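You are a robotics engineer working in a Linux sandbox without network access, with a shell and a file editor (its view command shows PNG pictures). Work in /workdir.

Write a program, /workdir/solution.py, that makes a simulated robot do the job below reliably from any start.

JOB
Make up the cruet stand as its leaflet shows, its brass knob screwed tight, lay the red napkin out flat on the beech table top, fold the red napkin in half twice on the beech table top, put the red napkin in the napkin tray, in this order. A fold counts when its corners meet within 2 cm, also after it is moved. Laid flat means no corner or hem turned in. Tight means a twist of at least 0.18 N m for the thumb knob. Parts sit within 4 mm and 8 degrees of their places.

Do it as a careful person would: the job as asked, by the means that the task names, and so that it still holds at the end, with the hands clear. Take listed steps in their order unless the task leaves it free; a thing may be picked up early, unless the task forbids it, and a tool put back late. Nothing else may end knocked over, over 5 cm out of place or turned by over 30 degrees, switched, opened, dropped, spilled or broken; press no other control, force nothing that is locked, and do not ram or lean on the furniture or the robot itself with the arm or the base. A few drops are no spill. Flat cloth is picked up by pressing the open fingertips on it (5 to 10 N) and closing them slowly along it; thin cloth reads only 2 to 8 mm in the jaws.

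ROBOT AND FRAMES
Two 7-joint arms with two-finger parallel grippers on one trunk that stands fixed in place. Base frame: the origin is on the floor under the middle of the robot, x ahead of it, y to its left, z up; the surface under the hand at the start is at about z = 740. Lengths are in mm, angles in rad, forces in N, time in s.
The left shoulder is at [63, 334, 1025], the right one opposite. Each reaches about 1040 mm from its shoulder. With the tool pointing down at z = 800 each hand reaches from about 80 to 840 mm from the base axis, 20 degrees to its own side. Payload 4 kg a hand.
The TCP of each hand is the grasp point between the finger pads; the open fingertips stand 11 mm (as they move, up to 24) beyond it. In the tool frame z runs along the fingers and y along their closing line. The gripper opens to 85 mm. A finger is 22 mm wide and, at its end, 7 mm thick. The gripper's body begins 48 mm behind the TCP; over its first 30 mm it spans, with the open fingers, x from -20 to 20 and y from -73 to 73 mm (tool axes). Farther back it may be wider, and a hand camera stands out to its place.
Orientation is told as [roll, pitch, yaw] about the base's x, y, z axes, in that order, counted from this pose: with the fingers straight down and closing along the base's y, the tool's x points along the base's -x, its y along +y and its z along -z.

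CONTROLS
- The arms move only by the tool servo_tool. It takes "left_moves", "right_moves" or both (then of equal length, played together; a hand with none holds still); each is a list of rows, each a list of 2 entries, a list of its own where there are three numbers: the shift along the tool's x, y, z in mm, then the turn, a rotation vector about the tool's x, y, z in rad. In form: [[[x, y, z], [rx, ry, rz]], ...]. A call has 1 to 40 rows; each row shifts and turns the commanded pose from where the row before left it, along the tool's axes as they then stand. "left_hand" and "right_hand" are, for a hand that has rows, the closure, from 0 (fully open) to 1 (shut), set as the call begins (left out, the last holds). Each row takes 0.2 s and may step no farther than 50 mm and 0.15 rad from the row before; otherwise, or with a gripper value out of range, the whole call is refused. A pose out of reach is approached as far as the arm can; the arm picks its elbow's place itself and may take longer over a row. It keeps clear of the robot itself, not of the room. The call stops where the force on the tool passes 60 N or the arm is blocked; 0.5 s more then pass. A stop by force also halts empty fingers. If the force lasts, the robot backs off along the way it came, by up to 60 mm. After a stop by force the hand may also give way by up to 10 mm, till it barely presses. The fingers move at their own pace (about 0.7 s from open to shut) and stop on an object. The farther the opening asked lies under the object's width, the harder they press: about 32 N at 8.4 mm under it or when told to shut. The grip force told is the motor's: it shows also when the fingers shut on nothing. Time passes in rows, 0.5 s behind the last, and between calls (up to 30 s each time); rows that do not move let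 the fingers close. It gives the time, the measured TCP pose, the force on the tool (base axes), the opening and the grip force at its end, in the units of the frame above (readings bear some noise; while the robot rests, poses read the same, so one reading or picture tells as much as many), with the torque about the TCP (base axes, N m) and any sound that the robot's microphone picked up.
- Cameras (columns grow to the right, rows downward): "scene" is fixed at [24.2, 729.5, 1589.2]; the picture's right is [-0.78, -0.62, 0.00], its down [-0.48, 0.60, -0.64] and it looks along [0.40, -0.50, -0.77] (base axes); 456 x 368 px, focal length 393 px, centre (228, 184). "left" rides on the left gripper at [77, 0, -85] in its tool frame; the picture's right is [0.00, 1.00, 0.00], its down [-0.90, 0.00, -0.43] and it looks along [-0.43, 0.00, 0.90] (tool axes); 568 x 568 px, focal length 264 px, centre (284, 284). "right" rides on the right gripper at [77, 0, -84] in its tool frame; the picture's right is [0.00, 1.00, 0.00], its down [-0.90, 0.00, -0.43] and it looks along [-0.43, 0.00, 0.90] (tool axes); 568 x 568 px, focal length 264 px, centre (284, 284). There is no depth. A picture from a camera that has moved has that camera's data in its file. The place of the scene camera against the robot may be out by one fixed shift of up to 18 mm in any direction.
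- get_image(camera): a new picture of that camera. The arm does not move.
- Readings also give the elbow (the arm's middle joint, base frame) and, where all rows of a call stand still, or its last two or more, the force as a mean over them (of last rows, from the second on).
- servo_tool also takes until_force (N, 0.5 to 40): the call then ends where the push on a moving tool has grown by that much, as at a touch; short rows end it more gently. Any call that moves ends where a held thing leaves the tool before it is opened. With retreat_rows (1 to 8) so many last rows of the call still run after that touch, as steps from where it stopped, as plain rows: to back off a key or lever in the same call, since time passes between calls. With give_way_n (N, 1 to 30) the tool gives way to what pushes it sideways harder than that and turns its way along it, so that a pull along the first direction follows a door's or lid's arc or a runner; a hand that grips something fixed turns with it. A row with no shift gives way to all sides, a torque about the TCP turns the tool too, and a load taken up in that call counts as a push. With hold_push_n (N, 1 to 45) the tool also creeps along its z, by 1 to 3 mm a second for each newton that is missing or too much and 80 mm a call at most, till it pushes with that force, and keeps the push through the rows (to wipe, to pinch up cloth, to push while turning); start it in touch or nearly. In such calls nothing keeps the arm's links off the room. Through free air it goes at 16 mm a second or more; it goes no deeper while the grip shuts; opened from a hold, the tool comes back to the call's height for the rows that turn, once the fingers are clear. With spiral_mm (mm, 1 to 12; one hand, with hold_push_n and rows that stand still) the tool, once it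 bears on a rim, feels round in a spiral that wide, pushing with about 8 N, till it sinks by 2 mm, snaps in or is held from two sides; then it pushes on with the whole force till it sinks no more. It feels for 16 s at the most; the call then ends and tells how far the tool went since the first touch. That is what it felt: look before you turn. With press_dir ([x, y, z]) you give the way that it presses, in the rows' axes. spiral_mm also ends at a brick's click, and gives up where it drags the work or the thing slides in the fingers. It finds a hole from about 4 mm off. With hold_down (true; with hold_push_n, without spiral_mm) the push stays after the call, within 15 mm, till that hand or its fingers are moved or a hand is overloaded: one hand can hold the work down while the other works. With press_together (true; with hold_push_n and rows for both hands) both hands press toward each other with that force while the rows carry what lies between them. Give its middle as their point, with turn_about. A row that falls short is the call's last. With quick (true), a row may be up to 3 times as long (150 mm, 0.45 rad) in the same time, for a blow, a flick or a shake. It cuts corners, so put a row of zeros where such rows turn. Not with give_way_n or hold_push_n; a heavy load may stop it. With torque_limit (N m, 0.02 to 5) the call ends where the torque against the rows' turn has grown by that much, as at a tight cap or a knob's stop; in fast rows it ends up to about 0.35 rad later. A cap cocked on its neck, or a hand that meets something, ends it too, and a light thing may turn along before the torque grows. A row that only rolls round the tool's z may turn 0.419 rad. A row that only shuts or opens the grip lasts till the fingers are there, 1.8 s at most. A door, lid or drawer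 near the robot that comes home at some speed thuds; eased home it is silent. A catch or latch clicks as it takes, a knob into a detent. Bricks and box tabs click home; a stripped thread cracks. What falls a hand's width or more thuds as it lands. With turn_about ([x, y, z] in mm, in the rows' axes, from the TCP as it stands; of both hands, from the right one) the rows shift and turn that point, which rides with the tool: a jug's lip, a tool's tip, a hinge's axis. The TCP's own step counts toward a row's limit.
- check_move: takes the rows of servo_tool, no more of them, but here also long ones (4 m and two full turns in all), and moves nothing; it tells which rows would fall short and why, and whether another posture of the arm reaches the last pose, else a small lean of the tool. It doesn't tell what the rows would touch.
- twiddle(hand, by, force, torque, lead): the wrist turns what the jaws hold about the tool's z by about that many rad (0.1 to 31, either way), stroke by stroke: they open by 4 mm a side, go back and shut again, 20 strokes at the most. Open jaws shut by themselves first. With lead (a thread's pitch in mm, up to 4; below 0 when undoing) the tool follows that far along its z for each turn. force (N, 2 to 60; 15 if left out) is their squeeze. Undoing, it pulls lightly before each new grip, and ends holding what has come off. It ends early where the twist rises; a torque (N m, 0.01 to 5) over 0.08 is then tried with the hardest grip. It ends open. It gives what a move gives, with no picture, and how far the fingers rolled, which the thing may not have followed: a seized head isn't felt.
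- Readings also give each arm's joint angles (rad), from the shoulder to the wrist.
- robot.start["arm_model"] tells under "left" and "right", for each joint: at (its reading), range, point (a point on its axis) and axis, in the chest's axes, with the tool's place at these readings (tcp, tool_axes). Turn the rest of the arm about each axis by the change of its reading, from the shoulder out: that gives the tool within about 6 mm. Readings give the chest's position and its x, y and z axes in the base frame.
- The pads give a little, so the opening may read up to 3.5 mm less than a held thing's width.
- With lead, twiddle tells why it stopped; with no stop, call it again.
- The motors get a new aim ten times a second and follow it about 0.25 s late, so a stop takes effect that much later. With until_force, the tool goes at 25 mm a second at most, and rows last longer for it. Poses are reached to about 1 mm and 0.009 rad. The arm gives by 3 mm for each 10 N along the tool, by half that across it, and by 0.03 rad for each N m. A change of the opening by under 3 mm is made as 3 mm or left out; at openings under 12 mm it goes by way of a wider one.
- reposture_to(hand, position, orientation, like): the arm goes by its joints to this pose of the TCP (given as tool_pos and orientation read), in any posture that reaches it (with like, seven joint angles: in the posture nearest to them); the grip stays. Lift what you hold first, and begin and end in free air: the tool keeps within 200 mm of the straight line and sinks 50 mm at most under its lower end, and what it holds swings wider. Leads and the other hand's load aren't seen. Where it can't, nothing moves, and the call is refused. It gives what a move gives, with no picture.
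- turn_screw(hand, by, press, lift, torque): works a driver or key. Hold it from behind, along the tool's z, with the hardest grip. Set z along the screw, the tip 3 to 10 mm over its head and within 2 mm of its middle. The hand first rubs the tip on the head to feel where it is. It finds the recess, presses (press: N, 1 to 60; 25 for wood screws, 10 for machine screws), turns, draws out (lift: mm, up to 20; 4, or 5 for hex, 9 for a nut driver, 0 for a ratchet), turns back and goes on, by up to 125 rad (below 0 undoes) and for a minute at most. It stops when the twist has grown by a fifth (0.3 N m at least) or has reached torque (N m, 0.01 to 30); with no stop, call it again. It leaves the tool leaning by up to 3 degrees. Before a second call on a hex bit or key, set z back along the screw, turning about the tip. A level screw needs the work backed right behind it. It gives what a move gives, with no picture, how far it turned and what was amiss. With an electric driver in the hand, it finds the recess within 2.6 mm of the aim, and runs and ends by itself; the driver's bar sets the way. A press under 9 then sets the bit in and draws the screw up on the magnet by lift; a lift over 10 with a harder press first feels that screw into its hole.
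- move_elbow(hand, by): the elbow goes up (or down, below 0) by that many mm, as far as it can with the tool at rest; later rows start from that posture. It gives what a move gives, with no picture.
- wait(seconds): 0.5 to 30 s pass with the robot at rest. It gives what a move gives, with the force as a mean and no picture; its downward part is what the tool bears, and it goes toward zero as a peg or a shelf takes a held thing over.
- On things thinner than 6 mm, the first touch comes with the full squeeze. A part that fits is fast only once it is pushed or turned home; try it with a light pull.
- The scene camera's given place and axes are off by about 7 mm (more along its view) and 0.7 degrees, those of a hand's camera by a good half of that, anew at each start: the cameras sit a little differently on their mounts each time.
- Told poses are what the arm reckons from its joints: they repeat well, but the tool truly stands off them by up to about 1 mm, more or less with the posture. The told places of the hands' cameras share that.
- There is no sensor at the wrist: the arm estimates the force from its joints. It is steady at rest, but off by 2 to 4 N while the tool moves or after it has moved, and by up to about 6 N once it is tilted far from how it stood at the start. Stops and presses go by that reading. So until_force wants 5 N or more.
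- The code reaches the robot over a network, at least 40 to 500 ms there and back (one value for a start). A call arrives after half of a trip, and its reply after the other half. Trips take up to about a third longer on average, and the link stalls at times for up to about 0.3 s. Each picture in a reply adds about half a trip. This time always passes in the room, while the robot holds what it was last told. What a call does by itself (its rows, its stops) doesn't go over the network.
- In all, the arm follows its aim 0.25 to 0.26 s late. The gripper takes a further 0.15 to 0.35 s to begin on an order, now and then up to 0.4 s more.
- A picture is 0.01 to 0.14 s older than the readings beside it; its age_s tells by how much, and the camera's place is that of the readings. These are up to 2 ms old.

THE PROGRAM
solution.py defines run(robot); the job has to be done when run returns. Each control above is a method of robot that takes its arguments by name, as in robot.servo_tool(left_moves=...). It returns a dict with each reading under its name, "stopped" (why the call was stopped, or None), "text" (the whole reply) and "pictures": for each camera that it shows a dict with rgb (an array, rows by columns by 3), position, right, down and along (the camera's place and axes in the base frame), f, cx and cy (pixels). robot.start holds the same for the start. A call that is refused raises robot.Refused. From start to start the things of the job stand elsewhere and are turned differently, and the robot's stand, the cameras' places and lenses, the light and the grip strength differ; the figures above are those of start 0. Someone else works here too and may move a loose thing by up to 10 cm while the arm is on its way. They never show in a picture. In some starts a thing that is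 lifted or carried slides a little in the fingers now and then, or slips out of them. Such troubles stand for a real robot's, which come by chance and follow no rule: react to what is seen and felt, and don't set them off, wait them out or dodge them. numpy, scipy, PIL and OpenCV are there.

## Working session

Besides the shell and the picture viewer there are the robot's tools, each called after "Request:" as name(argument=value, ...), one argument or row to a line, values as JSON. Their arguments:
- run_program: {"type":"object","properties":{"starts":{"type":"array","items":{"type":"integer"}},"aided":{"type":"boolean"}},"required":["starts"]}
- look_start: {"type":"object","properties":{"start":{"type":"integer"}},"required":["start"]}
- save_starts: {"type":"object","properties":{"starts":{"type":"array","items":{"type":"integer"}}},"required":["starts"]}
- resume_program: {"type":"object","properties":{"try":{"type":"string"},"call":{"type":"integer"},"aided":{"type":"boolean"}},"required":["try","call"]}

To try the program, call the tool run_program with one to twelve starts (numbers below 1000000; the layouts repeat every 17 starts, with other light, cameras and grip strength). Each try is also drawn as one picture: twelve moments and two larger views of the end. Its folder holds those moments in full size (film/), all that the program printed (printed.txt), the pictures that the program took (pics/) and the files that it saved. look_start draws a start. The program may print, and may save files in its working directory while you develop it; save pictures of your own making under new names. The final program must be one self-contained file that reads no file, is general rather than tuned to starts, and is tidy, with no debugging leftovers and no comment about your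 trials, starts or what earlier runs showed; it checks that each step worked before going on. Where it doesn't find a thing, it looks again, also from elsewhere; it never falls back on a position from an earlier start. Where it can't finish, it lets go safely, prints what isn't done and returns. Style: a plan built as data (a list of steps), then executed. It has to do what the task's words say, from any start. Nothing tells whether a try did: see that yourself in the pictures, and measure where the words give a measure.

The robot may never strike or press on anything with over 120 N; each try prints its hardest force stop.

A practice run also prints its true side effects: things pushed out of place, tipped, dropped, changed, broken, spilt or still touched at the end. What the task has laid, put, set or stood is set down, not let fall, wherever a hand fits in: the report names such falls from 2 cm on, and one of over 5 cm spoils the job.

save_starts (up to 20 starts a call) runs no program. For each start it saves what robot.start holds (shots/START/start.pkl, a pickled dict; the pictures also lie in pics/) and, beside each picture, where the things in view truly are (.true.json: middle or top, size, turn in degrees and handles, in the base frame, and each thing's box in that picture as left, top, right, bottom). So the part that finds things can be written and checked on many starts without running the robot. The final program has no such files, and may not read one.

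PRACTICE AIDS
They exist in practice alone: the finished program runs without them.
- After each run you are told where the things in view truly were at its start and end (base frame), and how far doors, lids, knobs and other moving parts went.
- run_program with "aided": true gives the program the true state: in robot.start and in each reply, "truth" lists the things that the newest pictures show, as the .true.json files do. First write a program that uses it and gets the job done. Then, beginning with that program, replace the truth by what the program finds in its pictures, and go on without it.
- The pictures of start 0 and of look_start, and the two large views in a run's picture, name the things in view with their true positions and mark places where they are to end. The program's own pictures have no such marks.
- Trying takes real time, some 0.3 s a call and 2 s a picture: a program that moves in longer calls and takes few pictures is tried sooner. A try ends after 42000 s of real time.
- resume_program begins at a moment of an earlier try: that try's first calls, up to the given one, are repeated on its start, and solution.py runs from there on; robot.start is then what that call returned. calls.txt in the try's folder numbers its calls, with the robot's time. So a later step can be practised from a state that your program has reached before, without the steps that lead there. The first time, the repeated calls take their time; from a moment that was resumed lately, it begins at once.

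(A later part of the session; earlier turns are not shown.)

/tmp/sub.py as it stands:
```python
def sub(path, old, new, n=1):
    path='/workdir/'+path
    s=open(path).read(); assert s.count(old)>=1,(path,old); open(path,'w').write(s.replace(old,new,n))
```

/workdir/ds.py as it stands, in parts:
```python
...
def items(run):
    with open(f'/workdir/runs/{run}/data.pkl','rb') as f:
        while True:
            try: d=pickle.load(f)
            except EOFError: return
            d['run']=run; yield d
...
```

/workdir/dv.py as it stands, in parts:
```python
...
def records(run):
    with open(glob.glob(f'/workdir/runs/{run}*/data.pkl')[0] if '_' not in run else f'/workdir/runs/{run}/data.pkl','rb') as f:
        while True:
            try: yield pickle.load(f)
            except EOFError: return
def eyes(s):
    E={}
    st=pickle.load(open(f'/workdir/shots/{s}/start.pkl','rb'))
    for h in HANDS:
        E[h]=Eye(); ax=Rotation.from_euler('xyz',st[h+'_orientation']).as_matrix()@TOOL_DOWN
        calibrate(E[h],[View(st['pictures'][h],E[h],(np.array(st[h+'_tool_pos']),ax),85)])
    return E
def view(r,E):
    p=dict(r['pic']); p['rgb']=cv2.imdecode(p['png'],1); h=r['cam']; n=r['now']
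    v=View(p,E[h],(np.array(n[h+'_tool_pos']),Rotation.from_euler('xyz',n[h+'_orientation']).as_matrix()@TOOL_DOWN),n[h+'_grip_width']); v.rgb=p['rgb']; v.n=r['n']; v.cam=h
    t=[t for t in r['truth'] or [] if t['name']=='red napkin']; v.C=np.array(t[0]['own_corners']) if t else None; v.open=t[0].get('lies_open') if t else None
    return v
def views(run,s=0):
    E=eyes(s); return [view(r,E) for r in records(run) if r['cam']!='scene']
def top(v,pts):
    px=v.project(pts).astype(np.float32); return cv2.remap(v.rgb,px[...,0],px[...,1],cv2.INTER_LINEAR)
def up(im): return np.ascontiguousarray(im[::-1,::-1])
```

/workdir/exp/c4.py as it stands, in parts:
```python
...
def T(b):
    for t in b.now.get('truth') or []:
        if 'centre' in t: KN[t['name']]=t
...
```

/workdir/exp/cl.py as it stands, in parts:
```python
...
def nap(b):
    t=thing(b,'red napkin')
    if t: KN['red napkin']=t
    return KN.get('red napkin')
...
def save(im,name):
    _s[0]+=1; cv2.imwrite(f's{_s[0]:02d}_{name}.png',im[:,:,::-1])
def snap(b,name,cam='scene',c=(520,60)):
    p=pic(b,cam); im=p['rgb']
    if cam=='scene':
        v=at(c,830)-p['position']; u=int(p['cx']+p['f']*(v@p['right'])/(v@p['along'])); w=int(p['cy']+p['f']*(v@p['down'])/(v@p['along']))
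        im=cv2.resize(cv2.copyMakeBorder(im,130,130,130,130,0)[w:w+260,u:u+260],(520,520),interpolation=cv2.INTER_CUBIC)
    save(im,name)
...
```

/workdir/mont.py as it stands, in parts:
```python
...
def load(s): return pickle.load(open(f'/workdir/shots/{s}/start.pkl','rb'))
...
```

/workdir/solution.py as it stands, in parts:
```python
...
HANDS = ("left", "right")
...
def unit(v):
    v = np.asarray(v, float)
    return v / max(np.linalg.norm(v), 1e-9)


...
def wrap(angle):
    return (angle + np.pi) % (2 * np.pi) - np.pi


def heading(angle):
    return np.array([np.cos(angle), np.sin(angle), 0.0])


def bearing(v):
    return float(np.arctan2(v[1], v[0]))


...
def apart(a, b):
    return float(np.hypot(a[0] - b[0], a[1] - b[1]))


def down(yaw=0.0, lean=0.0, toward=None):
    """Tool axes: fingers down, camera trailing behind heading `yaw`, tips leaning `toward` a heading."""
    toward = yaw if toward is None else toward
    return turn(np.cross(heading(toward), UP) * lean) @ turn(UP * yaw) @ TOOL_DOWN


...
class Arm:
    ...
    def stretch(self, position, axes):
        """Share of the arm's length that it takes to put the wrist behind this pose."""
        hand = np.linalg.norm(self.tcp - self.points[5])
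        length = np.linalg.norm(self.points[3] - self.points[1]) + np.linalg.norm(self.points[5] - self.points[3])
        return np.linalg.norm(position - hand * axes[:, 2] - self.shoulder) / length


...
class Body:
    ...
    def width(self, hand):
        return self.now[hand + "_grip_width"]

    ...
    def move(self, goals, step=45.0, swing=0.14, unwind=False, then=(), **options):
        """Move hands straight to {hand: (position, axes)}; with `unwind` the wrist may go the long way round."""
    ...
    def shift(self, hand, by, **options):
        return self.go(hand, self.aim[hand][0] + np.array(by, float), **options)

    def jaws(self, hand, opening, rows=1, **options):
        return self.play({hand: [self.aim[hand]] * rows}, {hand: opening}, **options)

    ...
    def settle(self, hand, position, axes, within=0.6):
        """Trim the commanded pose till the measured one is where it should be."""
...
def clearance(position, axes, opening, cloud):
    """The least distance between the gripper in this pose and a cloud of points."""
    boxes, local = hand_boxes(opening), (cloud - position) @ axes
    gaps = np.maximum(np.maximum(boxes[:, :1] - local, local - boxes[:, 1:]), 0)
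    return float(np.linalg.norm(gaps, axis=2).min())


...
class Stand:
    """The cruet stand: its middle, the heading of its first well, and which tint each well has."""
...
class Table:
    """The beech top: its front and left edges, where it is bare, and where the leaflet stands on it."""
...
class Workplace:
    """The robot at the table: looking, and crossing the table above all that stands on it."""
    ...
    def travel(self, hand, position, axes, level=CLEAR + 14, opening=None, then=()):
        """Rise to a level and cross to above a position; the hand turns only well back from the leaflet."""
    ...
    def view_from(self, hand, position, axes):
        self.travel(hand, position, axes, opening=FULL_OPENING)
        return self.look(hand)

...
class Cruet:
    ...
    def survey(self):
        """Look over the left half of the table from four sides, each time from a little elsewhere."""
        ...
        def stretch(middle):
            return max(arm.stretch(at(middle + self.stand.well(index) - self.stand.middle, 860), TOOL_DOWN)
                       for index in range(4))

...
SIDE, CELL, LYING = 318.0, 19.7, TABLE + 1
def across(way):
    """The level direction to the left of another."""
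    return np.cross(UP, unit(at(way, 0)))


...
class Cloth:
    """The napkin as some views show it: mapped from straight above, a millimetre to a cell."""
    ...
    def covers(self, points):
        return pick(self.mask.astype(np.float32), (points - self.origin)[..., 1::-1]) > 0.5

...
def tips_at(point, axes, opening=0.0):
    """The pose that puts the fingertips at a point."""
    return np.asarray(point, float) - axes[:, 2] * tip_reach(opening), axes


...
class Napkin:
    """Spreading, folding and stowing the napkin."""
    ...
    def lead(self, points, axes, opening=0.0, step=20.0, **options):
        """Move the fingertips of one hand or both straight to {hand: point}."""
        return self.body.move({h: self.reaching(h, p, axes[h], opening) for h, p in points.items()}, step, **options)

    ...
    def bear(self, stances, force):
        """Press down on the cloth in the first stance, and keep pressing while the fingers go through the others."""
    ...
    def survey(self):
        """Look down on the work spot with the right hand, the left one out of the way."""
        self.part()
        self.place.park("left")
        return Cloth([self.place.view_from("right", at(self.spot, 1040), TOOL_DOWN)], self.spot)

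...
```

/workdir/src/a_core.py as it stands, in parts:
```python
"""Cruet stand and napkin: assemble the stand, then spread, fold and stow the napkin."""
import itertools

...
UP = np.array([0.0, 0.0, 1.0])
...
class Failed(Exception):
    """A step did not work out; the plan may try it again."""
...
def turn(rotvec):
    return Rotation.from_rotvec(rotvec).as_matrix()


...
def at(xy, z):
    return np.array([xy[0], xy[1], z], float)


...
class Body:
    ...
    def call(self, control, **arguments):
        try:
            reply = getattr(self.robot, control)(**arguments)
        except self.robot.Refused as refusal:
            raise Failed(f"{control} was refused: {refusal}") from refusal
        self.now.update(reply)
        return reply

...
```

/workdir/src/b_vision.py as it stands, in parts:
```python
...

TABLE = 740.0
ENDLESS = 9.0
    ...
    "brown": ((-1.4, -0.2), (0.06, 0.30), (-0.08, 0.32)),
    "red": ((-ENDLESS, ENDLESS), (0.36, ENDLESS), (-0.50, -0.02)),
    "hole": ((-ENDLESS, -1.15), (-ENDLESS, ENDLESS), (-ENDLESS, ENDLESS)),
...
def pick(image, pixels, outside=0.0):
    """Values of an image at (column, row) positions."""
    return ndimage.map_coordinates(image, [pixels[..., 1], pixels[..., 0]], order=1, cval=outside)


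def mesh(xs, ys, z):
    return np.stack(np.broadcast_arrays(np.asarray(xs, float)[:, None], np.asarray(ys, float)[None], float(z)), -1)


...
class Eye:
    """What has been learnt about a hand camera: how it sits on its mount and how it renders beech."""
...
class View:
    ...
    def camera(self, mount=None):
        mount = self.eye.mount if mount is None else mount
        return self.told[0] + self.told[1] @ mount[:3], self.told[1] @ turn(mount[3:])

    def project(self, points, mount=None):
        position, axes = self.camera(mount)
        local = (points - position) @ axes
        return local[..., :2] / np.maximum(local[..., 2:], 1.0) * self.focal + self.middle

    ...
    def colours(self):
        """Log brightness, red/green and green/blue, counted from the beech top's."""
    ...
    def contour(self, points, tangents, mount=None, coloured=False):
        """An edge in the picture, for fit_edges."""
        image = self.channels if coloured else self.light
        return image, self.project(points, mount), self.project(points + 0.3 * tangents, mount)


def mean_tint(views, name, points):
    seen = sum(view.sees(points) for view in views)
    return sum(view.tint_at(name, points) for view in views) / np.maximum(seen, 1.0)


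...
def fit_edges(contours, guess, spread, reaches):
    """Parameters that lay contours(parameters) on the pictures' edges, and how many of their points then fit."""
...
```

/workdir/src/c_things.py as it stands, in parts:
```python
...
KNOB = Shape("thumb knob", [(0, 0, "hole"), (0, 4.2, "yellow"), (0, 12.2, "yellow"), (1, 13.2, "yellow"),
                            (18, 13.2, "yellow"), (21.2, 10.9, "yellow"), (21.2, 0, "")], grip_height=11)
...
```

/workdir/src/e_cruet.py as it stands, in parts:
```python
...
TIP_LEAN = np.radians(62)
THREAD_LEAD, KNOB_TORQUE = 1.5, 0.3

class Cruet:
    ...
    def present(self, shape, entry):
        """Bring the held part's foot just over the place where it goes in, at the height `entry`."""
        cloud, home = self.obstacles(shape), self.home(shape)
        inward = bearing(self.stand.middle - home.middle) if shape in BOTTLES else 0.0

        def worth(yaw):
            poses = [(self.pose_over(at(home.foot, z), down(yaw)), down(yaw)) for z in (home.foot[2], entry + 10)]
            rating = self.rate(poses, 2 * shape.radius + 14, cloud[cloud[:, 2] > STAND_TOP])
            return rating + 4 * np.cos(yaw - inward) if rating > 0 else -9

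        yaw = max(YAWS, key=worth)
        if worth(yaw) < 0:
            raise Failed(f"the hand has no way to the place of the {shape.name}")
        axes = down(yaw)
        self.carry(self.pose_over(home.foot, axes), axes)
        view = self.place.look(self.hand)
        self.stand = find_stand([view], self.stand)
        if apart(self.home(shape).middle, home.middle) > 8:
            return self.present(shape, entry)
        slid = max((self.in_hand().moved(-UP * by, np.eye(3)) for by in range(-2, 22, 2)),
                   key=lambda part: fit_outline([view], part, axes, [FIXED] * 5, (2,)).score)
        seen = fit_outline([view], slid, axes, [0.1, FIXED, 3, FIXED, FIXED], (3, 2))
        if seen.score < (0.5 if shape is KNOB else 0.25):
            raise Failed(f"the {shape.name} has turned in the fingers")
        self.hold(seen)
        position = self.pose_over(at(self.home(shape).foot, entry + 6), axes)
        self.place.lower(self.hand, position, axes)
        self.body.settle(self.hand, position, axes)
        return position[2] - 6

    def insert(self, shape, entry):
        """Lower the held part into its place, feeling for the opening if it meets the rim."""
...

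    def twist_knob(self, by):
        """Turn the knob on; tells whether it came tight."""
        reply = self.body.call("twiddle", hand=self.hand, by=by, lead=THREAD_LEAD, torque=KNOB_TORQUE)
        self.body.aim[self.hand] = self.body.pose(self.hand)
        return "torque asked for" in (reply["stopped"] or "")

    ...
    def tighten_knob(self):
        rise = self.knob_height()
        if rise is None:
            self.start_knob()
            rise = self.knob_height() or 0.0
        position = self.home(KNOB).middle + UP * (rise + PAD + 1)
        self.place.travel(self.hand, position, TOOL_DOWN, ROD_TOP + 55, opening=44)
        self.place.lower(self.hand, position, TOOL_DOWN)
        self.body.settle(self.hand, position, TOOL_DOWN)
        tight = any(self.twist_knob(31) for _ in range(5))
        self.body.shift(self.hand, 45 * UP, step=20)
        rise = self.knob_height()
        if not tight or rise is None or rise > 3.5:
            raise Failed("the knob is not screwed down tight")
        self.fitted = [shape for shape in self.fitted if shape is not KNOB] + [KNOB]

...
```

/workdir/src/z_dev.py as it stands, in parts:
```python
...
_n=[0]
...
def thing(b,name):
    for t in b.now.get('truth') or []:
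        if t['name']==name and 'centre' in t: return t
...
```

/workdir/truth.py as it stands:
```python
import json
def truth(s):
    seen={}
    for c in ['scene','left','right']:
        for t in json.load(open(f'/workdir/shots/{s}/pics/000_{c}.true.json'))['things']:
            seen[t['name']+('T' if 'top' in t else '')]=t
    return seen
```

```bash
cd /workdir; for s in 16 13; do grep -n "twidd\|KNOBH\|FAILED" runs/087_start$s/log.txt | cut -c1-330; done; grep -n "FAILED" -B8 runs/087_start8/log.txt | cut -c1-220 | head -24
```

```text
85:#76 227.7 twidd L0 [701.9, 248.8, 886.5] [0.0, 0.0, 0.69] q[0.8, 0.3, 1.4, 2.2] F[-1, -1, 2] w41.5 g0.2  [38s] {'fingers rolled': '9.006', 'strokes': '4'}
94:    KNOBH 5.120978594451344 [702.0, 249.0, 871.0]
102:    KNOBH 5.797431368883963 [702.0, 249.0, 871.0]
105:#93 314.9 twidd L0 [702.3, 248.4, 881.3] [0.01, 0.0, 0.0] q[0.9, 0.5, 1.4, 2.8] F[1, 0, 2] w42.5 g0.1  [45s] {'fingers rolled': '12.566', 'strokes': '5'}
106:#94 375.3 twidd L0 [701.7, 248.7, 878.7] [0.0, -0.0, -0.0] q[0.9, 0.5, 1.4, 2.8] F[0, 0, 0] w42.0 g0.0  [48s] {'fingers rolled': '12.566', 'strokes': '5'}
107:#95 440.4 twidd L0 [702.0, 248.8, 878.1] [-0.0, -0.01, 0.19] q[0.9, 0.5, 1.3, 2.6] F[1, 0, 1] w42.7 g0.1  [61s] {'fingers rolled': '7.557', 'strokes': '7'}
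108:#96 510.8 twidd L0 [702.3, 249.1, 878.0] [-0.0, -0.01, 0.64] q[0.9, 0.4, 1.3, 2.2] F[0, -1, 2] w41.5 g0.1  [69s] {'fingers rolled': '8.622', 'strokes': '7'}
109:#97 572.7 twidd L0 [701.6, 248.4, 878.5] [0.0, -0.01, 0.61] q[0.9, 0.4, 1.3, 2.2] F[1, -2, 0] w41.5 g0.1  [61s] {'fingers rolled': '6.004', 'strokes': '7'}
117:    KNOBH -1.0225330404766737 [702.0, 249.0, 865.0]
118:!! FAILED tighten the knob is not screwed down tight
130:    KNOBH -0.25926199848538545 [702.0, 249.0, 865.0]
134:#118 666.5 twidd L0 [701.3, 248.6, 876.7] [0.0, -0.01, 0.02] q[0.9, 0.5, 1.3, 2.8] F[-2, -2, 1] w42.0 g0.1  [57s] {'fingers rolled': '12.566', 'strokes': '5'}
135:#119 688.4 twidd L0 [701.0, 248.7, 876.6] [0.0, 0.0, 3.14] q[0.9, -0.1, 1.3, -0.1] F[-1, -1, 1] w42.0 g0.0 the twist at the wrist rose to the torque asked for [19s] {'fingers rolled': '0.017', 'strokes': '2'}
143:    KNOBH -0.5639606536627753 [701.0, 249.0, 865.0]
319:    KNOBH 0.39177069532047426 [706.0, 294.0, 865.0]
324:#285 1128.8 twidd L0 [706.3, 294.8, 878.3] [0.0, -0.02, -2.21] q[0.9, -0.2, 1.3, -0.9] F[-1, -1, 1] w42.7 g0.1  [67s] {'fingers rolled': '4.992', 'strokes': '9'}
325:#286 1177.8 twidd L0 [705.9, 294.6, 878.3] [0.01, -0.01, 2.92] q[0.9, -0.0, 1.3, 0.2] F[-1, 0, 2] w42.0 g0.0 the twist at the wrist rose to the torque asked for [48s] {'fingers rolled': '4.049', 'strokes': '7'}
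335:    KNOBH 0.4305511939484177 [705.0, 294.0, 865.0]
77:#68 176.5 twidd L0 [671.0, 417.9, 885.5] [0.01, -0.0, -2.72] q[1.0, -0.2, 1.3, -0.1] F[1, -2, 1] w41.9 g0.0  [31s] {'fingers rolled': '9.006', 'strokes': '4'}
86:    KNOBH 5.0098740725666175 [671.0, 417.0, 871.0]
94:    KNOBH 5.25971341133959 [671.0, 417.0, 871.0]
97:#85 264.3 twidd L0 [670.8, 417.6, 880.0] [0.0, -0.01, 0.87] q[1.0, 0.4, 1.3, 2.2] F[-1, -3, 1] w41.6 g0.0  [58s] {'fingers rolled': '17.977', 'strokes': '6'}
98:#86 342.0 twidd L0 [670.6, 418.1, 878.0] [-0.0, 0.0, 2.17] q[1.1, 0.2, 1.2, 1.0] F[0, -2, 2] w41.6 g0.0  [68s] {'fingers rolled': '11.764', 'strokes': '7'}
99:#87 418.1 twidd L0 [671.2, 417.9, 877.2] [0.0, -0.0, -0.14] q[1.0, 0.7, 1.3, 3.1] F[1, -2, 1] w41.3 g0.1  [71s] {'fingers rolled': '14.486', 'strokes': '7'}
100:#88 482.7 twidd L0 [669.7, 417.3, 877.2] [0.0, -0.01, 0.21] q[1.1, 0.5, 1.3, 2.8] F[-1, -2, 0] w42.4 g0.0  [61s] {'fingers rolled': '9.076', 'strokes': '7'}
101:#89 549.3 twidd L0 [670.2, 417.7, 876.9] [0.0, 0.0, 0.19] q[1.0, 0.5, 1.3, 2.8] F[0, -1, 0] w42.4 g0.0  [64s] {'fingers rolled': '9.442', 'strokes': '7'}
110:    KNOBH -0.6314137136093905 [671.0, 417.0, 865.0]
111:!! FAILED tighten the knob is not screwed down tight
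123:    KNOBH -0.2756300475242597 [671.0, 417.0, 865.0]
127:#111 643.3 twidd L0 [671.5, 418.5, 877.1] [-0.0, 0.0, 0.89] q[1.0, 0.4, 1.3, 2.2] F[1, -2, 0] w41.9 g0.0  [61s] {'fingers rolled': '14.835', 'strokes': '5'}
128:#112 684.6 twidd L0 [670.8, 417.2, 877.4] [0.0, 0.0, 3.12] q[1.1, -0.0, 1.2, 0.2] F[0, -2, 0] w42.9 g0.1 the twist at the wrist rose to the torque asked for [39s] {'fingers rolled': '3.84', 'strokes': '4'}
137:    KNOBH -0.8196405984762123 [670.0, 417.0, 865.0]
323:    KNOBH -0.04119323379006801 [672.0, 496.0, 865.0]
330:#291 1093.0 twidd L0 [672.1, 498.0, 876.3] [-0.01, -0.01, 0.89] q[1.0, 0.4, 1.3, 2.3] F[0, -3, 1] w41.9 g0.0  [63s] {'fingers rolled': '14.853', 'strokes': '6'}
331:#292 1174.8 twidd L0 [672.9, 494.6, 876.5] [-0.0, -0.0, 2.01] q[1.0, 0.2, 1.3, 1.3] F[0, -2, 0] w42.9 g0.0  [77s] {'fingers rolled': '8.011', 'strokes': '10'}
332:#293 1211.7 twidd L0 [672.1, 496.4, 876.6] [0.0, 0.0, 2.99] q[1.0, -0.0, 1.3, 0.4] F[-2, -2, 2] w41.9 g0.1 the twist at the wrist rose to the torque asked for [39s] {'fingers rolled': '2.147', 'strokes': '5'}
340:    KNOBH -0.0865610469047624 [672.0, 496.0, 865.0]
74-#66 160.2 servo L8 [544.7, 171.5, 764.2] [-0.0, -0.0, 0.0] q[1.6, 0.7, 0.9, 2.2] F[0, 1, 0] w44.5 g0.0  [4s] 
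75-#67 161.2 servo L1 [544.6, 171.9, 765.9] [-0.0, -0.0, 0.0] q[1.6, 0.7, 0.9, 2.2] F[-1, 0, 0] w44.5 g0.0  [1s] 
76-#68   pic left [[729.0, -217.0, 759.0], [812.0, -384.0, 756.0], [966.0, -328.0, 757.0], [867.0, -178.0, 757.0]] 0.32
77-#69 163.4 servo L1 [544.6, 171.8, 765.9] [-0.0, -0.0, -0.0] q[1.6, 0.7, 0.9, 2.3] F[0, 0, 0] w28.1 g42.0  [1s] 
78-#70 164.7 servo L3 [544.4, 170.9, 791.0] [-0.0, -0.0, -0.0] q[1.6, 0.7, 0.9, 2.3] F[1, 2, -2] w28.1 g41.8  [1s] 
79-#71 166.6 servo L3 [544.0, 172.1, 917.3] [0.0, -0.0, -0.0] q[1.5, 0.6, 1.2, 2.4] F[0, 1, -2] w28.1 g41.7  [1s] 
80-#72 168.8 servo L6 [722.0, 334.3, 917.1] [0.0, -0.0, 0.39] q[0.7, 0.6, 1.5, 2.5] F[-1, 1, -2] w28.1 g41.8  [2s] 
81-#73   pic left [[729.0, -217.0, 759.0], [812.0, -384.0, 756.0], [966.0, -328.0, 757.0], [867.0, -178.0, 757.0]] 0.32
82:!! FAILED knob the thumb knob has turned in the fingers
--
128-#115 271.2 servo L1 [489.8, -25.2, 766.7] [0.0, 0.0, 0.0] q[1.4, 0.4, 0.9, 2.1] F[0, 0, 0] w45.2 g0.0  [1s] 
129-#116 272.2 servo L1 [490.0, -25.1, 765.8] [0.0, 0.0, 0.0] q[1.4, 0.4, 0.9, 2.1] F[0, 0, -1] w45.2 g0.0  [1s] 
130-#117   pic left [[729.0, -217.0, 759.0], [812.0, -384.0, 756.0], [966.0, -328.0, 757.0], [867.0, -178.0, 757.0]] 0.32
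131-#118 274.3 servo L1 [490.4, -24.9, 766.0] [0.0, 0.0, -0.01] q[1.4, 0.4, 0.9, 2.1] F[0, 0, 0] w27.5 g41.8  [1s] 
132-#119 275.8 servo L3 [490.7, -25.4, 790.7] [0.0, 0.0, -0.01] q[1.4, 0.4, 0.9, 2.2] F[1, 1, -1] w27.5 g42.0  [1s] 
133-#120 277.7 servo L3 [489.8, -24.6, 919.9] [0.0, 0.0, -0.01] q[1.3, 0.3, 1.2, 2.2] F[0, 1, -2] w27.5 g41.4  [1s] 
134-#121 280.5 servo L10 [722.6, 333.6, 919.0] [-0.0, -0.0, 0.52] q[0.7, 0.3, 1.5, 2.5] F[0, 0, -2] w27.5 g41.4  [2s] 
135-#122   pic left [[729.0, -217.0, 759.0], [812.0, -384.0, 756.0], [966.0, -328.0, 757.0], [867.0, -178.0, 757.0]] 0.32
136:!! FAILED knob the thumb knob has turned in the fingers
```

```bash
cd /workdir; for s in 9 4 1 8 16 13; do echo $s $(grep -o " w2[78]\.[0-9] g[0-9.]*" runs/087_start$s/log.txt | tail -1) $(grep -c twidd runs/087_start$s/log.txt) $(grep twidd runs/087_start$s/log.txt | grep -o "rolled': '[0-9.]*', 'strokes': '[0-9]*" | sed "s/rolled': '//; s/', 'strokes': '/\//" | tr '\n' ' '); done; cat > /tmp/k.py <<'P'
import sys; sys.path.insert(0,'/workdir')
from dv import *
for s in (8,):
    st=pickle.load(open(f'/workdir/runs/087_start{s}/state.pkl','rb')); ims=[]
    for r in records(f'087_start{s}'):
        if r['n'] in (73,122) or 'aimed:thumb' in r['tag']:
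            im=cv2.imdecode(r['pic']['png'],1)[:,:,::-1]; ims.append(cv2.resize(im[200:380,194:374],None,fx=2.4,fy=2.4,interpolation=cv2.INTER_CUBIC)); print(r['n'],[ (t['centre'],t['tilt']) for t in r['truth'] if t['name']=='thumb knob'])
    cv2.imwrite('v/a.png',np.hstack(ims))
P
python3 /tmp/k.py; grep "AIM thumb" runs/087*/log.txt
```

```text
9 w28.2 g27.8 5 9.006/4 12.566/5 12.566/5 3.648/4 0.384/2
4 w27.3 g24.8 4 9.006/4 13.09/5 15.045/7 0.035/2
1 w27.2 g41.6 5 9.006/4 12.741/5 15.708/6 0.192/2 0.0/2
8 w28.1 g41.7 4 9.006/4 17.977/6 10.804/6 0.017/2
16 w27.6 g21.0 10 9.006/4 12.566/5 12.566/5 7.557/7 8.622/7 6.004/7 12.566/5 0.017/2 4.992/9 4.049/7
13 w28.0 g19.5 11 9.006/4 17.977/6 11.764/7 14.486/7 9.076/7 9.442/7 14.835/5 3.84/4 14.853/6 8.011/10 2.147/5
73 [([721.0, 334.0, 903.0], 0)]
122 [([721.0, 334.0, 905.0], 0)]
166 [([721.0, 332.0, 884.0], 0)]
runs/087_start1/log.txt:    AIM thumb knob miss(tool) [0.6 0.8] hand err [-0.3  0.2  1.4] stand err [0.3 0.7] score 0.83
runs/087_start13/log.txt:    AIM thumb knob miss(tool) [0. 0.] hand err [ 0.6  0.1 -0.3] stand err [0.5 0.4] score 0.67
runs/087_start16/log.txt:    AIM thumb knob miss(tool) [ 0.3 -1. ] hand err [ 0.3  0.5 -0. ] stand err [ 0.5 -0.5] score 0.8
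runs/087_start4/log.txt:    AIM thumb knob miss(tool) [0. 0.] hand err [ 0.5 -0.5 -0.5] stand err [ 0.1 -0.5] score 0.73
runs/087_start8/log.txt:    AIM thumb knob miss(tool) [ 1.3 -0.5] hand err [-1.4  0.6  1.5] stand err [-0.  -0.1] score 0.7
runs/087_start9/log.txt:    AIM thumb knob miss(tool) [ 0.3 -1. ] hand err [0.1 0.  0.5] stand err [ 0.9 -0.8] score 0.86
```

View /workdir/v/a.png

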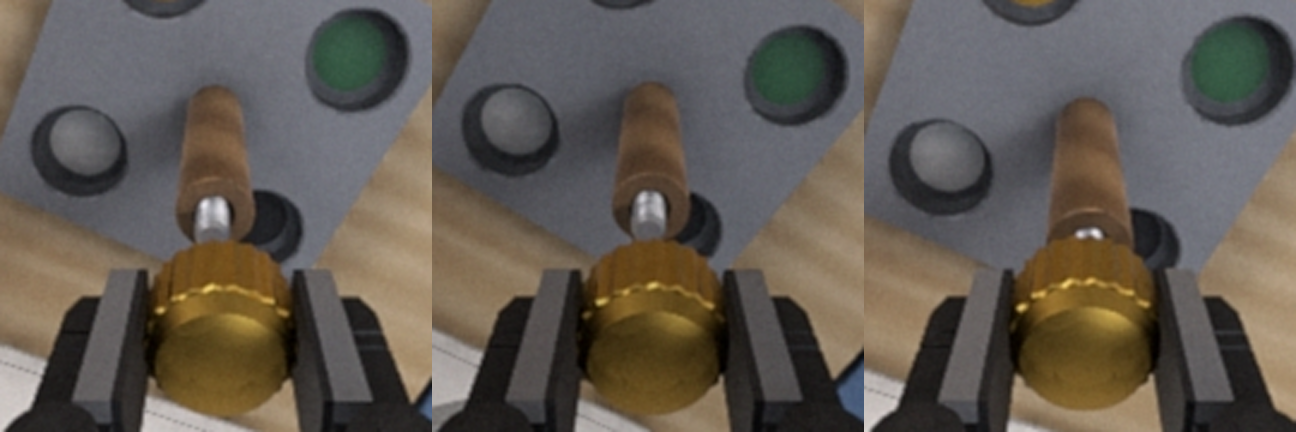

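```bash
cd /workdir; cat /tmp/sub.py; python3 - <<'P'
import sys; sys.path.insert(0,'/tmp')
from sub import sub
f='/workdir/src/e_cruet.py'
sub(f,"THREAD_LEAD, KNOB_TORQUE = 1.5, 0.3","THREAD_LEAD = 1.5\nKNOB_TORQUES = (0.3, 0.3, 0.3, 0.24, 0.24, 0.22, 0.22)")
sub(f,"if seen.score < (0.5 if shape is KNOB else 0.25):","if seen.score < (0.33 if shape is KNOB else 0.25):")
sub(f,'''    def twist_knob(self, by):
        """Turn the knob on; tells whether it came tight."""
        reply = self.body.call("twiddle", hand=self.hand, by=by, lead=THREAD_LEAD, torque=KNOB_TORQUE)''','''    def twist_knob(self, by, torque=KNOB_TORQUES[0]):
        """Turn the knob on; tells whether it came tight."""
        reply = self.body.call("twiddle", hand=self.hand, by=by, lead=THREAD_LEAD, torque=torque)''')
sub(f,"tight = any(self.twist_knob(31) for _ in range(5))","tight = any(self.twist_knob(31, torque) for torque in KNOB_TORQUES[0 if rise > 2 else 2:])")
P
cat >> dv.py <<'P'
def state(s,run='087'):
    st=pickle.load(open(f'/workdir/runs/{run}_start{s}/state.pkl','rb')); E={}
    for h,(m,b) in st['eyes'].items(): E[h]=Eye(); E[h].mount,E[h].beech=m,b
    return E,st
def rsurvey(s):
    E,st=state(s); return [view(r,E) for r in records(f'087_start{s}') if r['tag']=='rsurvey'],st
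P
cat > /tmp/k.py <<'P'
import sys; sys.path.insert(0,'/workdir')
from dv import *
from truth import truth
rows=[]
for s in (9,4,1,8,16,13):
    V,st=rsurvey(s); tr=truth(s)['napkin tray']; tr=tr[0] if isinstance(tr,list) else tr; c=np.array(tr.get('centre',tr.get('top')))
    P=mesh(np.arange(-200,520,2.)+c[0],np.arange(-250,350,2.)+c[1],760)
    rows.append(np.vstack([up(top(V[i],P)) for i in (0,3)]))
    inner=mesh(np.arange(-90,90,4.)+c[0],np.arange(-90,90,4.)+c[1],745)
    for v in V[:1]+V[3:]:
        col=np.array([pick(v.colours()[...,k],v.project(inner)) for k in range(3)]).reshape(3,-1)
        print(s,np.round(np.percentile(col,[5,50,95],axis=1).T,2).tolist())
cv2.imwrite('v/a.png',cv2.resize(np.hstack(rows)[:,:,::-1],None,fx=.85,fy=.85,interpolation=cv2.INTER_AREA))
P
python3 /tmp/k.py; sed -n '/^def fit_stand/,/^def read_wells/p' src/c_things.py | head -70
```

```text
def sub(path, old, new, n=1):
    path='/workdir/'+path
    s=open(path).read(); assert s.count(old)>=1,(path,old); open(path,'w').write(s.replace(old,new,n))
9 [[-0.61, -0.39, -0.21], [0.09, 0.12, 0.15], [0.06, 0.1, 0.13]]
9 [[-0.51, -0.31, 0.0], [0.0, 0.1, 0.14], [0.0, 0.08, 0.11]]
4 [[-0.5, -0.32, -0.16], [0.07, 0.1, 0.12], [-0.0, 0.05, 0.08]]
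4 [[-0.22, 0.0, 0.0], [0.0, 0.0, 0.09], [-0.02, 0.0, 0.03]]
1 [[-0.55, -0.35, -0.19], [0.09, 0.11, 0.13], [0.03, 0.08, 0.1]]
1 [[-0.47, -0.26, 0.0], [0.0, 0.1, 0.12], [-0.0, 0.04, 0.08]]
8 [[-0.55, -0.38, -0.22], [0.09, 0.12, 0.14], [0.06, 0.1, 0.12]]
8 [[-0.51, -0.33, -0.18], [0.07, 0.1, 0.13], [0.02, 0.06, 0.1]]
16 [[-0.56, -0.39, -0.23], [0.1, 0.12, 0.14], [0.05, 0.09, 0.11]]
16 [[-0.57, -0.39, -0.22], [0.1, 0.11, 0.14], [0.04, 0.07, 0.1]]
13 [[-0.63, -0.4, -0.23], [0.08, 0.11, 0.13], [0.03, 0.08, 0.1]]
13 [[-0.46, -0.26, 0.0], [0.0, 0.08, 0.11], [-0.03, 0.02, 0.06]]
def fit_stand(views, stand, reaches=(5, 3, 2)):
    """The stand's pose from its edges, and how many of their points agree."""
    pose, fitting = fit_edges(lambda x: [edge for view in views for edge in Stand(x, x[2]).edges(view, None, stand)],
                              [*stand.middle[:2], stand.angle], np.array([20, 20, 0.3]), reaches)
    return Stand(pose, pose[2], stand.tints), fitting


def find_stand(views, last=None):
    """Search the pictures for the grey square with four wells; `last` tells which well is which."""
    xs, ys = np.arange(250, 1000, 2.5), np.arange(-300, 800, 2.5)
    plane = mesh(xs, ys, STAND_TOP)
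    grey = np.maximum(mean_tint(views, "grey", plane), 0)
    ground = np.maximum(np.maximum(mean_tint(views, "beech", plane), mean_tint(views, "blue", plane)), 0)
    sign = (grey - ground).astype(np.float32)
    patch, tries = mesh(*[np.arange(-120, 121, 2.5)] * 2, STAND_TOP), []
    for angle in np.radians(np.arange(0, 90, 3)):
        model = Stand([0, 0], angle)
        beyond = model.outside_by(patch)
        to_well = np.min([np.linalg.norm(patch - model.well(index), axis=2) for index in range(4)], 0)
        face, border = (beyond < 0) & (to_well > WELL_RADIUS), (beyond > 0) & (beyond < 16)
        inside = cv2.filter2D(sign, -1, face / face.sum(), borderType=cv2.BORDER_CONSTANT)
        around = cv2.filter2D(-sign, -1, border / border.sum(), borderType=cv2.BORDER_CONSTANT)
        score = np.sqrt(np.maximum(inside, 0) * np.maximum(around, 0))
        i, j = np.unravel_index(score.argmax(), score.shape)
        tries.append((score[i, j], (xs[i], ys[j]), angle))
    score, middle, angle = max(tries)
    if score < 0.2:
        raise Failed("the cruet stand was not found")
    guesses = [Stand(middle, angle)]
    if last is not None:
        guesses = [Stand(middle, last.angle + wrap(4 * (angle - last.angle)) / 4, last.tints)]
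        guesses += [last] if apart(last.middle, middle) < 25 else []
    stand, fitting = max((fit_stand(views, guess) for guess in guesses), key=lambda fit: fit[1])
    if fitting < 35:
        raise Failed("the cruet stand does not show clearly")
    return stand


def read_wells(views, stand):Traceback (most recent call last):
  File "<stdin>", line 4, in <module>
  File "/tmp/sub.py", line 3, in sub
    s=open(path).read(); assert s.count(old)>=1,(path,old); open(path,'w').write(s.replace(old,new,n))
      ~~~~^^^^^^
FileNotFoundError: [Errno 2] No such file or directory: '/workdir//workdir/src/e_cruet.py'
```

View /workdir/v/a.png

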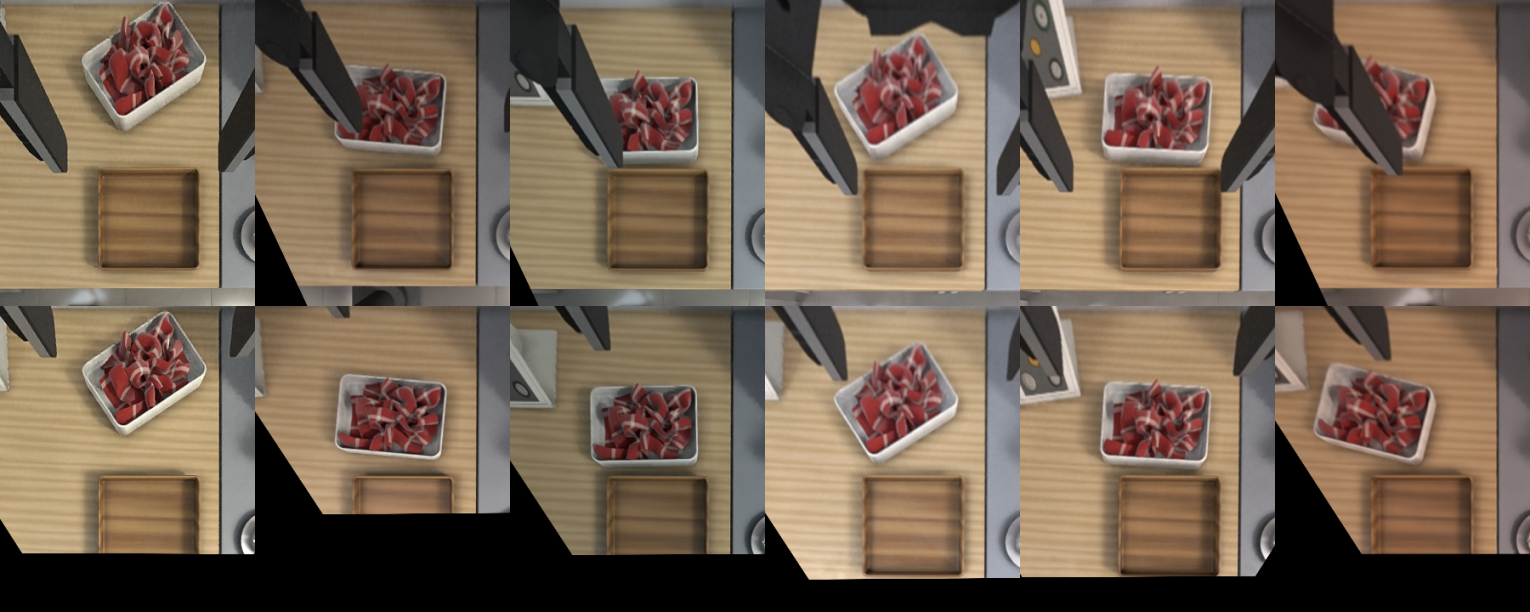

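```bash
cd /workdir; python3 - <<'P'
import sys; sys.path.insert(0,'/tmp')
from sub import sub
f='src/e_cruet.py'
sub(f,"THREAD_LEAD, KNOB_TORQUE = 1.5, 0.3","THREAD_LEAD = 1.5\nKNOB_TORQUES = (0.3, 0.3, 0.3, 0.24, 0.24, 0.22, 0.22)")
sub(f,"if seen.score < (0.5 if shape is KNOB else 0.25):","if seen.score < (0.33 if shape is KNOB else 0.25):")
sub(f,'''    def twist_knob(self, by):
        """Turn the knob on; tells whether it came tight."""
        reply = self.body.call("twiddle", hand=self.hand, by=by, lead=THREAD_LEAD, torque=KNOB_TORQUE)''','''    def twist_knob(self, by, torque=KNOB_TORQUES[0]):
        """Turn the knob on; tells whether it came tight."""
        reply = self.body.call("twiddle", hand=self.hand, by=by, lead=THREAD_LEAD, torque=torque)''')
sub(f,"tight = any(self.twist_knob(31) for _ in range(5))","tight = any(self.twist_knob(31, torque) for torque in KNOB_TORQUES[0 if rise > 2 else 2:])")
sub('src/b_vision.py','''    "red": (''','''    "tray": ((-1.5, -0.05), (0.055, 0.26), (-0.06, 0.30)),
    "red": (''')
P
cat > src/f_boxes.py <<'P'


# ---------------------------------------------------------------- the napkin tray and the linen basket

class Box:
    """An open box on the table: the middle of its floor, its heading, and its half sizes along and across that."""

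    def __init__(self, kind, middle, angle):
        self.kind, self.middle, self.angle = kind, at(middle, kind.floor), angle
        self.axes = turn(UP * angle)

    def local(self, points):
        return ((points - self.middle) @ self.axes)[..., :2]

    def point(self, local, z):
        return at(self.middle + self.axes[:, :2] @ local, z)

    def outside_by(self, points):
        return (np.abs(self.local(points)) - self.kind.half).max(-1)

    def cloud(self):
        """Points along the rim."""
        corners = np.array([self.point(self.kind.half * s, self.kind.rim) for s in ((1, 1), (-1, 1), (-1, -1), (1, -1))])
        return np.vstack([np.linspace(corners[index - 1], corners[index], 50) for index in range(4)])

    def edges(self, view, like):
        """The silhouette in a view: the foot of each wall that faces the camera, the rim of the others."""
        points, tangents = [], []
        for index, sign in itertools.product((0, 1), (1, -1)):
            facing = sign * like.local(view.camera()[0])[index] > self.kind.half[index]
            reach = self.kind.half[1 - index] - 25
            middle = at(self.middle + sign * self.kind.half[index] * self.axes[:, index], TABLE if facing else self.kind.rim)
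            points.append(middle + np.outer(np.linspace(-reach, reach, 14), self.axes[:, 1 - index]))
            tangents.append(np.tile(self.axes[:, 1 - index], (14, 1)))
        return view.contour(np.vstack(points), np.vstack(tangents), coloured=True)


BoxKind = collections.namedtuple("BoxKind", "name half rim floor tints")
TRAY = BoxKind("napkin tray", np.array([118.0, 118.0]), 768.0, 745.0, ("tray",))
BASKET = BoxKind("linen basket", np.array([85.0, 120.0]), 776.0, 755.0, ("white", "grey", "red"))


def find_box(views, kind, table):
    """Search the right half of the table for a box of this kind."""
    xs, ys = table.front + np.arange(-40, 740, 4.0), table.left + np.arange(-1040, -380, 4.0)
    plane = mesh(xs, ys, kind.rim)
    filled = np.maximum(np.max([mean_tint(views, tint, plane) for tint in kind.tints], 0), 0)
    filled *= (plane[..., 1] > table.left - TABLE_LENGTH) & (plane[..., 0] > table.front)
    beech = np.maximum(mean_tint(views, "beech", plane) - filled, 0)
    patch, tries = mesh(*[np.arange(-192, 193, 4.0)] * 2, 0), []
    for angle in np.radians(np.arange(-90, 90, 3) if np.ptp(kind.half) else np.arange(-45, 45, 3)):
        beyond = Box(kind, [0, 0], angle).outside_by(patch)
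        face, border = beyond < 0, (beyond > 6) & (beyond < 26)
        inside = cv2.filter2D((filled - beech).astype(np.float32), -1, face / face.sum(), borderType=cv2.BORDER_CONSTANT)
        around = cv2.filter2D((beech - filled).astype(np.float32), -1, border / border.sum(), borderType=cv2.BORDER_CONSTANT)
        score = np.sqrt(np.maximum(inside, 0) * np.maximum(around, 0))
        i, j = np.unravel_index(score.argmax(), score.shape)
        tries.append((score[i, j], xs[i], ys[j], angle))
    score, *pose = max(tries)
    if score < 0.15:
        raise Failed(f"the {kind.name} was not found")
    rough = Box(kind, pose, pose[2])
    pose, fitting = fit_edges(lambda x: [Box(kind, x, x[2]).edges(view, rough) for view in views], pose,
                              np.array([20, 20, 0.3]), (7, 4, 2))
    print(kind.name, round(score, 2), fitting, np.round(rough.middle[:2] - pose[:2]))
    return Box(kind, pose, pose[2])
P
sed -i 's/^import itertools$/import collections\nimport itertools/' src/a_core.py; sed -i 's/^TABLE = 740.0$/TABLE, TABLE_LENGTH = 740.0, 970.0/' src/b_vision.py
cat > /tmp/k.py <<'P'
import sys,types; sys.path.insert(0,'/workdir')
from dv import *
for s in (9,4,1,8,16,13):
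    V,st=rsurvey(s); T={}
    for r in records(f'087_start{s}'):
        for t in r['truth'] or []:
            if 'centre' in t: T[t['name']]=t
    tb=types.SimpleNamespace(**st['table'])
    for k in (TRAY,BASKET):
        b=find_box(V,k,tb); t=T[k.name]; print('   ',s,np.round(b.middle[:2]-t['centre'][:2],1),round(np.degrees(b.angle)-t['yaw']-90,1),t['size'])
P
time python3 /tmp/k.py
```

```text
napkin tray 0.88 81 [2. 9.]
    9 [-4.4 -3.2] 0.4 [236.0, 236.0, 28.0]
linen basket 0.51 82 [-11.   4.]
    9 [ 5.1 -1.1] 0.0 [240.0, 170.0, 36.0]
napkin tray 0.85 111 [1. 2.]
    4 [ 0.6 -0.3] -0.1 [236.0, 236.0, 28.0]
linen basket 0.67 122 [-4.  1.]
    4 [ 2.9 -1. ] -0.2 [240.0, 170.0, 36.0]
napkin tray 0.81 82 [-4.  5.]
    1 [-1.6 -1.7] 0.0 [236.0, 236.0, 28.0]
linen basket 0.62 81 [-3.  2.]
    1 [-2.8 -0.7] -1.9 [240.0, 170.0, 36.0]
napkin tray 0.96 73 [-2.  5.]
    8 [ 0.3 -5.8] 0.1 [236.0, 236.0, 28.0]
linen basket 0.57 79 [-8.  2.]
    8 [ 2.9 -1.3] -0.5 [240.0, 170.0, 36.0]
napkin tray 0.88 63 [-7.  5.]
    16 [-0.4 -1.7] -0.7 [236.0, 236.0, 28.0]
linen basket 0.55 72 [-7.  5.]
    16 [-0.7 -4.7] -1.8 [240.0, 170.0, 36.0]
napkin tray 0.92 90 [ 7. -1.]
    13 [-5.  4.] -0.3 [236.0, 236.0, 28.0]
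linen basket 0.57 104 [-7. -2.]
    13 [4.8 3.8] -0.4 [240.0, 170.0, 36.0]
real	0m8.980s
user	0m8.071s
sys	0m0.317s
```

```bash
cd /workdir; sed -i '/print(kind.name/d' src/f_boxes.py; cat > mk.sh <<'P'
#!/bin/bash
cd /workdir; (cat src/[a-y]_*.py src/z_dev.py; echo "S=${S:-0}"; cat "$@") > solution.py; python3 -m py_compile solution.py
P
cat > exp/nd.py <<'P'
# dev: napkin part from a cached cruet state
import types
def napkin(robot,boxes=True):
    w=Workplace(robot); st=_pickle.load(open(f'/workdir/runs/087_start{S}/state.pkl','rb'))
    for h,(m,be) in st['eyes'].items(): w.eyes[h].mount,w.eyes[h].beech=m,be
    w.table=Table.__new__(Table); w.table.__dict__.update(st['table'])
    nk=Napkin(w); nk.stand=Stand(*st['stand'])
    f=f'/workdir/exp/boxes{S}.pkl'
    if _os.path.exists(f):
        nk.tray,nk.basket=[Box(k,*a) for k,a in zip((TRAY,BASKET),_pickle.load(open(f,'rb')))]; nk.choose_spot()
    return nk,w.body
def shot(nk,cl,name,marks=(),half=250):
    b=nk.body; v=cl.views[-1]; c=nk.spot; g=(np.arange(520)-259.5)*half/260
    P=mesh(c[0]-g,c[1]-g,cl.level); px=v.project(P).astype(np.float32)
    im=cv2.remap(np.ascontiguousarray(b.now['pictures'][[h for h in HANDS if h in b.now['pictures']][0]]['rgb']),px[...,0],px[...,1],cv2.INTER_CUBIC)
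    uv=lambda k:(int(260+(c[1]-k[1])*260/half),int(260+(c[0]-k[0])*260/half))
    C=corners(b)
    for i,k in enumerate(C): cv2.circle(im,uv(k),3,(0,255,255),-1); cv2.putText(im,str(i),(uv(k)[0]+4,uv(k)[1]-4),0,.5,(0,255,255),1)
    for k in marks: cv2.drawMarker(im,uv(k),(0,255,0),cv2.MARKER_CROSS,12,1)
    cv2.putText(im,f"{nap(b)['lies_open']} a{cl.area/SIDE**2:.2f}",(4,510),0,.6,(0,255,0),2)
    save(im,name); print(f'{name:8s} call',_n[0],'t',b.now['time_s'],'open',nap(b)['lies_open'],'area',round(cl.area/SIDE**2,3),C.astype(int).tolist())
P
cat > /tmp/k.py <<'P'
import sys,types; sys.path.insert(0,'/workdir')
from dv import *
for s in (9,4,1,8,16,13):
    V,st=rsurvey(s); tb=types.SimpleNamespace(**st['table'])
    pickle.dump([(b.middle,b.angle) for b in (find_box(V,k,tb) for k in (TRAY,BASKET))],open(f'/workdir/exp/boxes{s}.pkl','wb'))
P
python3 /tmp/k.py
cat > exp/i2.py <<'P'
def choose_spot(self):
    self.spot=np.array([self.place.table.front+175,self.tray.middle[1]+118+235,LYING])
def level_grip(self,hand,point,closing,yaw=None):
    """Tool axes that close along a level direction, leaned about it as far as it takes to reach a point."""
    arm=self.body.arms[hand]; out=across(closing)*np.sign(across(closing)@(point-arm.shoulder))
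    axes=down(bearing(out) if yaw is None else yaw)
    for lean in np.arange(0,0.8,0.04):
        r=turn(np.cross(out,UP)*lean)@axes
        if arm.stretch(*tips_at(point+50*UP,r))<0.98: break
    return r
def draw_out(self):
    body,place,hand=self.body,self.place,'right'
    mid=self.basket.middle; yaw=bearing(mid-body.arms[hand].shoulder)
    view=place.view_from(hand,at(mid-110*heading(yaw),930),down(yaw,0.25))
    basket=self.basket=find_box([view],BASKET,place.table)
    heap=Cloth([view],basket.middle,170,763)
    signs=min(itertools.product((1,-1),repeat=2),key=lambda s:apart(basket.point(BASKET.half*s,0),self.spot+[-150,100,0]))
    corner,closing=basket.point(BASKET.half*signs,BASKET.floor),basket.axes[:,1]
    spots=heap.plane[::3,::3].reshape(-1,3)
    spots=spots[np.all([heap.covers(spots+k*closing) for k in (-20,0,20)],0)]
    axes=level_grip(self,hand,corner,closing); rim=basket.cloud()
    for point in spots[np.argsort(np.linalg.norm(spots-corner,axis=1))]:
        point=at(point,BASKET.floor+11*abs(axes[2,0]))
        if basket.outside_by(point)<-12 and clearance(*tips_at(point,axes,36),36,rim)>7: break
    print('grasp',basket.local(point).round(),'basket err',(basket.middle-thing(body,'linen basket')['centre']).round(),'lean',axes[2,0].round(2))
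    poses={hand:tips_at(point+9*UP,axes,36)}
    place.travel(hand,*poses[hand],opening=36); body.move(poses,step=25); body.settle(hand,*poses[hand],1.0)
    snap(body,'in','right')
    self.bear([(poses,36),(poses,0)],6.5); print('w',body.width(hand))
    goal=self.spot+[-135,165,0]; way=unit(at(goal-point,0))
    end=turn(UP*wrap(2*(bearing(way)-bearing(closing)))/2)@down(bearing(axes[:,1])-np.pi/2)
    self.lead({hand:at(point,815)},{hand:axes})
    self.lead({hand:at(point+120*way,815)},{hand:end}); snap(body,'drag','scene')
    self.lead({hand:at(goal-100*way,775)},{hand:end}); self.lead({hand:at(goal,750)},{hand:end})
    body.jaws(hand,40); body.shift(hand,80*UP)
Napkin.choose_spot=choose_spot
def run(robot):
    nk,b=napkin(robot); draw_out(nk); shot(nk,nk.survey(),'out')
P
S=9 ./mk.sh exp/cl.py exp/nd.py exp/i2.py
```

```text
(no output)
```

Request:
resume_program(
  try="087_start9",
  call=298,
  aided=true,
)

```text
start 9: the program ran to its end; ended at 955 s after 23 calls; force stops 0; side effects: none; picture: runs/088_start9/film.png
truly, at the start (base frame, mm): cruet stand middle [713.0, 286.0, 803.0], turned -107.0 degrees; handle post middle [474.0, 369.0, 796.0], turned -90.0 degrees; salt shaker middle [661.0, 56.0, 778.0], turned -145.0 degrees; pepper shaker middle [393.0, 155.0, 778.0], turned 102.0 degrees; sesame oil cruet middle [511.0, 15.0, 784.0], turned -92.0 degrees; rice vinegar cruet middle [544.0, 281.0, 784.0], turned -110.0 degrees; thumb knob middle [389.0, 411.0, 756.0], turned -48.0 degrees; red napkin middle [860.0, -357.0, 770.0], its own corners [[746.0, -296.0, 759.0], [832.0, -462.0, 756.0], [985.0, -403.0, 757.0], [883.0, -255.0, 757.0]], 32% lying open; beech table top top [698.0, -50.0, 740.0], turned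 -90.0 degrees; napkin tray top [508.0, -370.0, 745.0], turned -90.0 degrees; napkin tray middle [508.0, -370.0, 754.0], turned -90.0 degrees; peg board middle [444.0, 369.0, 755.0], turned -90.0 degrees; leaflet middle [928.0, 187.0, 873.0], turned -88.0 degrees
truly, at the end (base frame, mm): cruet stand middle [714.0, 341.0, 803.0], turned -107.0 degrees; handle post middle [713.0, 341.0, 810.0], turned -90.0 degrees; salt shaker middle [688.0, 389.0, 790.0], turned 154.0 degrees; pepper shaker middle [664.0, 315.0, 790.0], turned 132.0 degrees; sesame oil cruet middle [763.0, 366.0, 796.0], turned 118.0 degrees; rice vinegar cruet middle [739.0, 292.0, 796.0], turned 10.0 degrees; thumb knob middle [714.0, 341.0, 865.0], turned -40.0 degrees; red napkin middle [522.0, 12.0, 747.0], its own corners [[406.0, 133.0, 741.0], [491.0, -96.0, 741.0], [678.0, -119.0, 741.0], [565.0, -64.0, 741.0]], 45% lying open; beech table top top [698.0, -50.0, 740.0], turned -90.0 degrees; napkin tray top [508.0, -370.0, 745.0], turned -90.0 degrees; peg board middle [444.0, 369.0, 755.0], turned -90.0 degrees
grasp [-67.  82.] basket err [ 1.  0. -3.] lean 0.0
w 2.6
out      call 23 t 954.3 open 0.45 area 0.421 [[406, 133, 741], [491, -96, 741], [678, -119, 741], [565, -64, 741]]
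```

```bash
cd /workdir; S=4 ./mk.sh exp/cl.py exp/nd.py exp/i2.py
```

```text
(no output)
```

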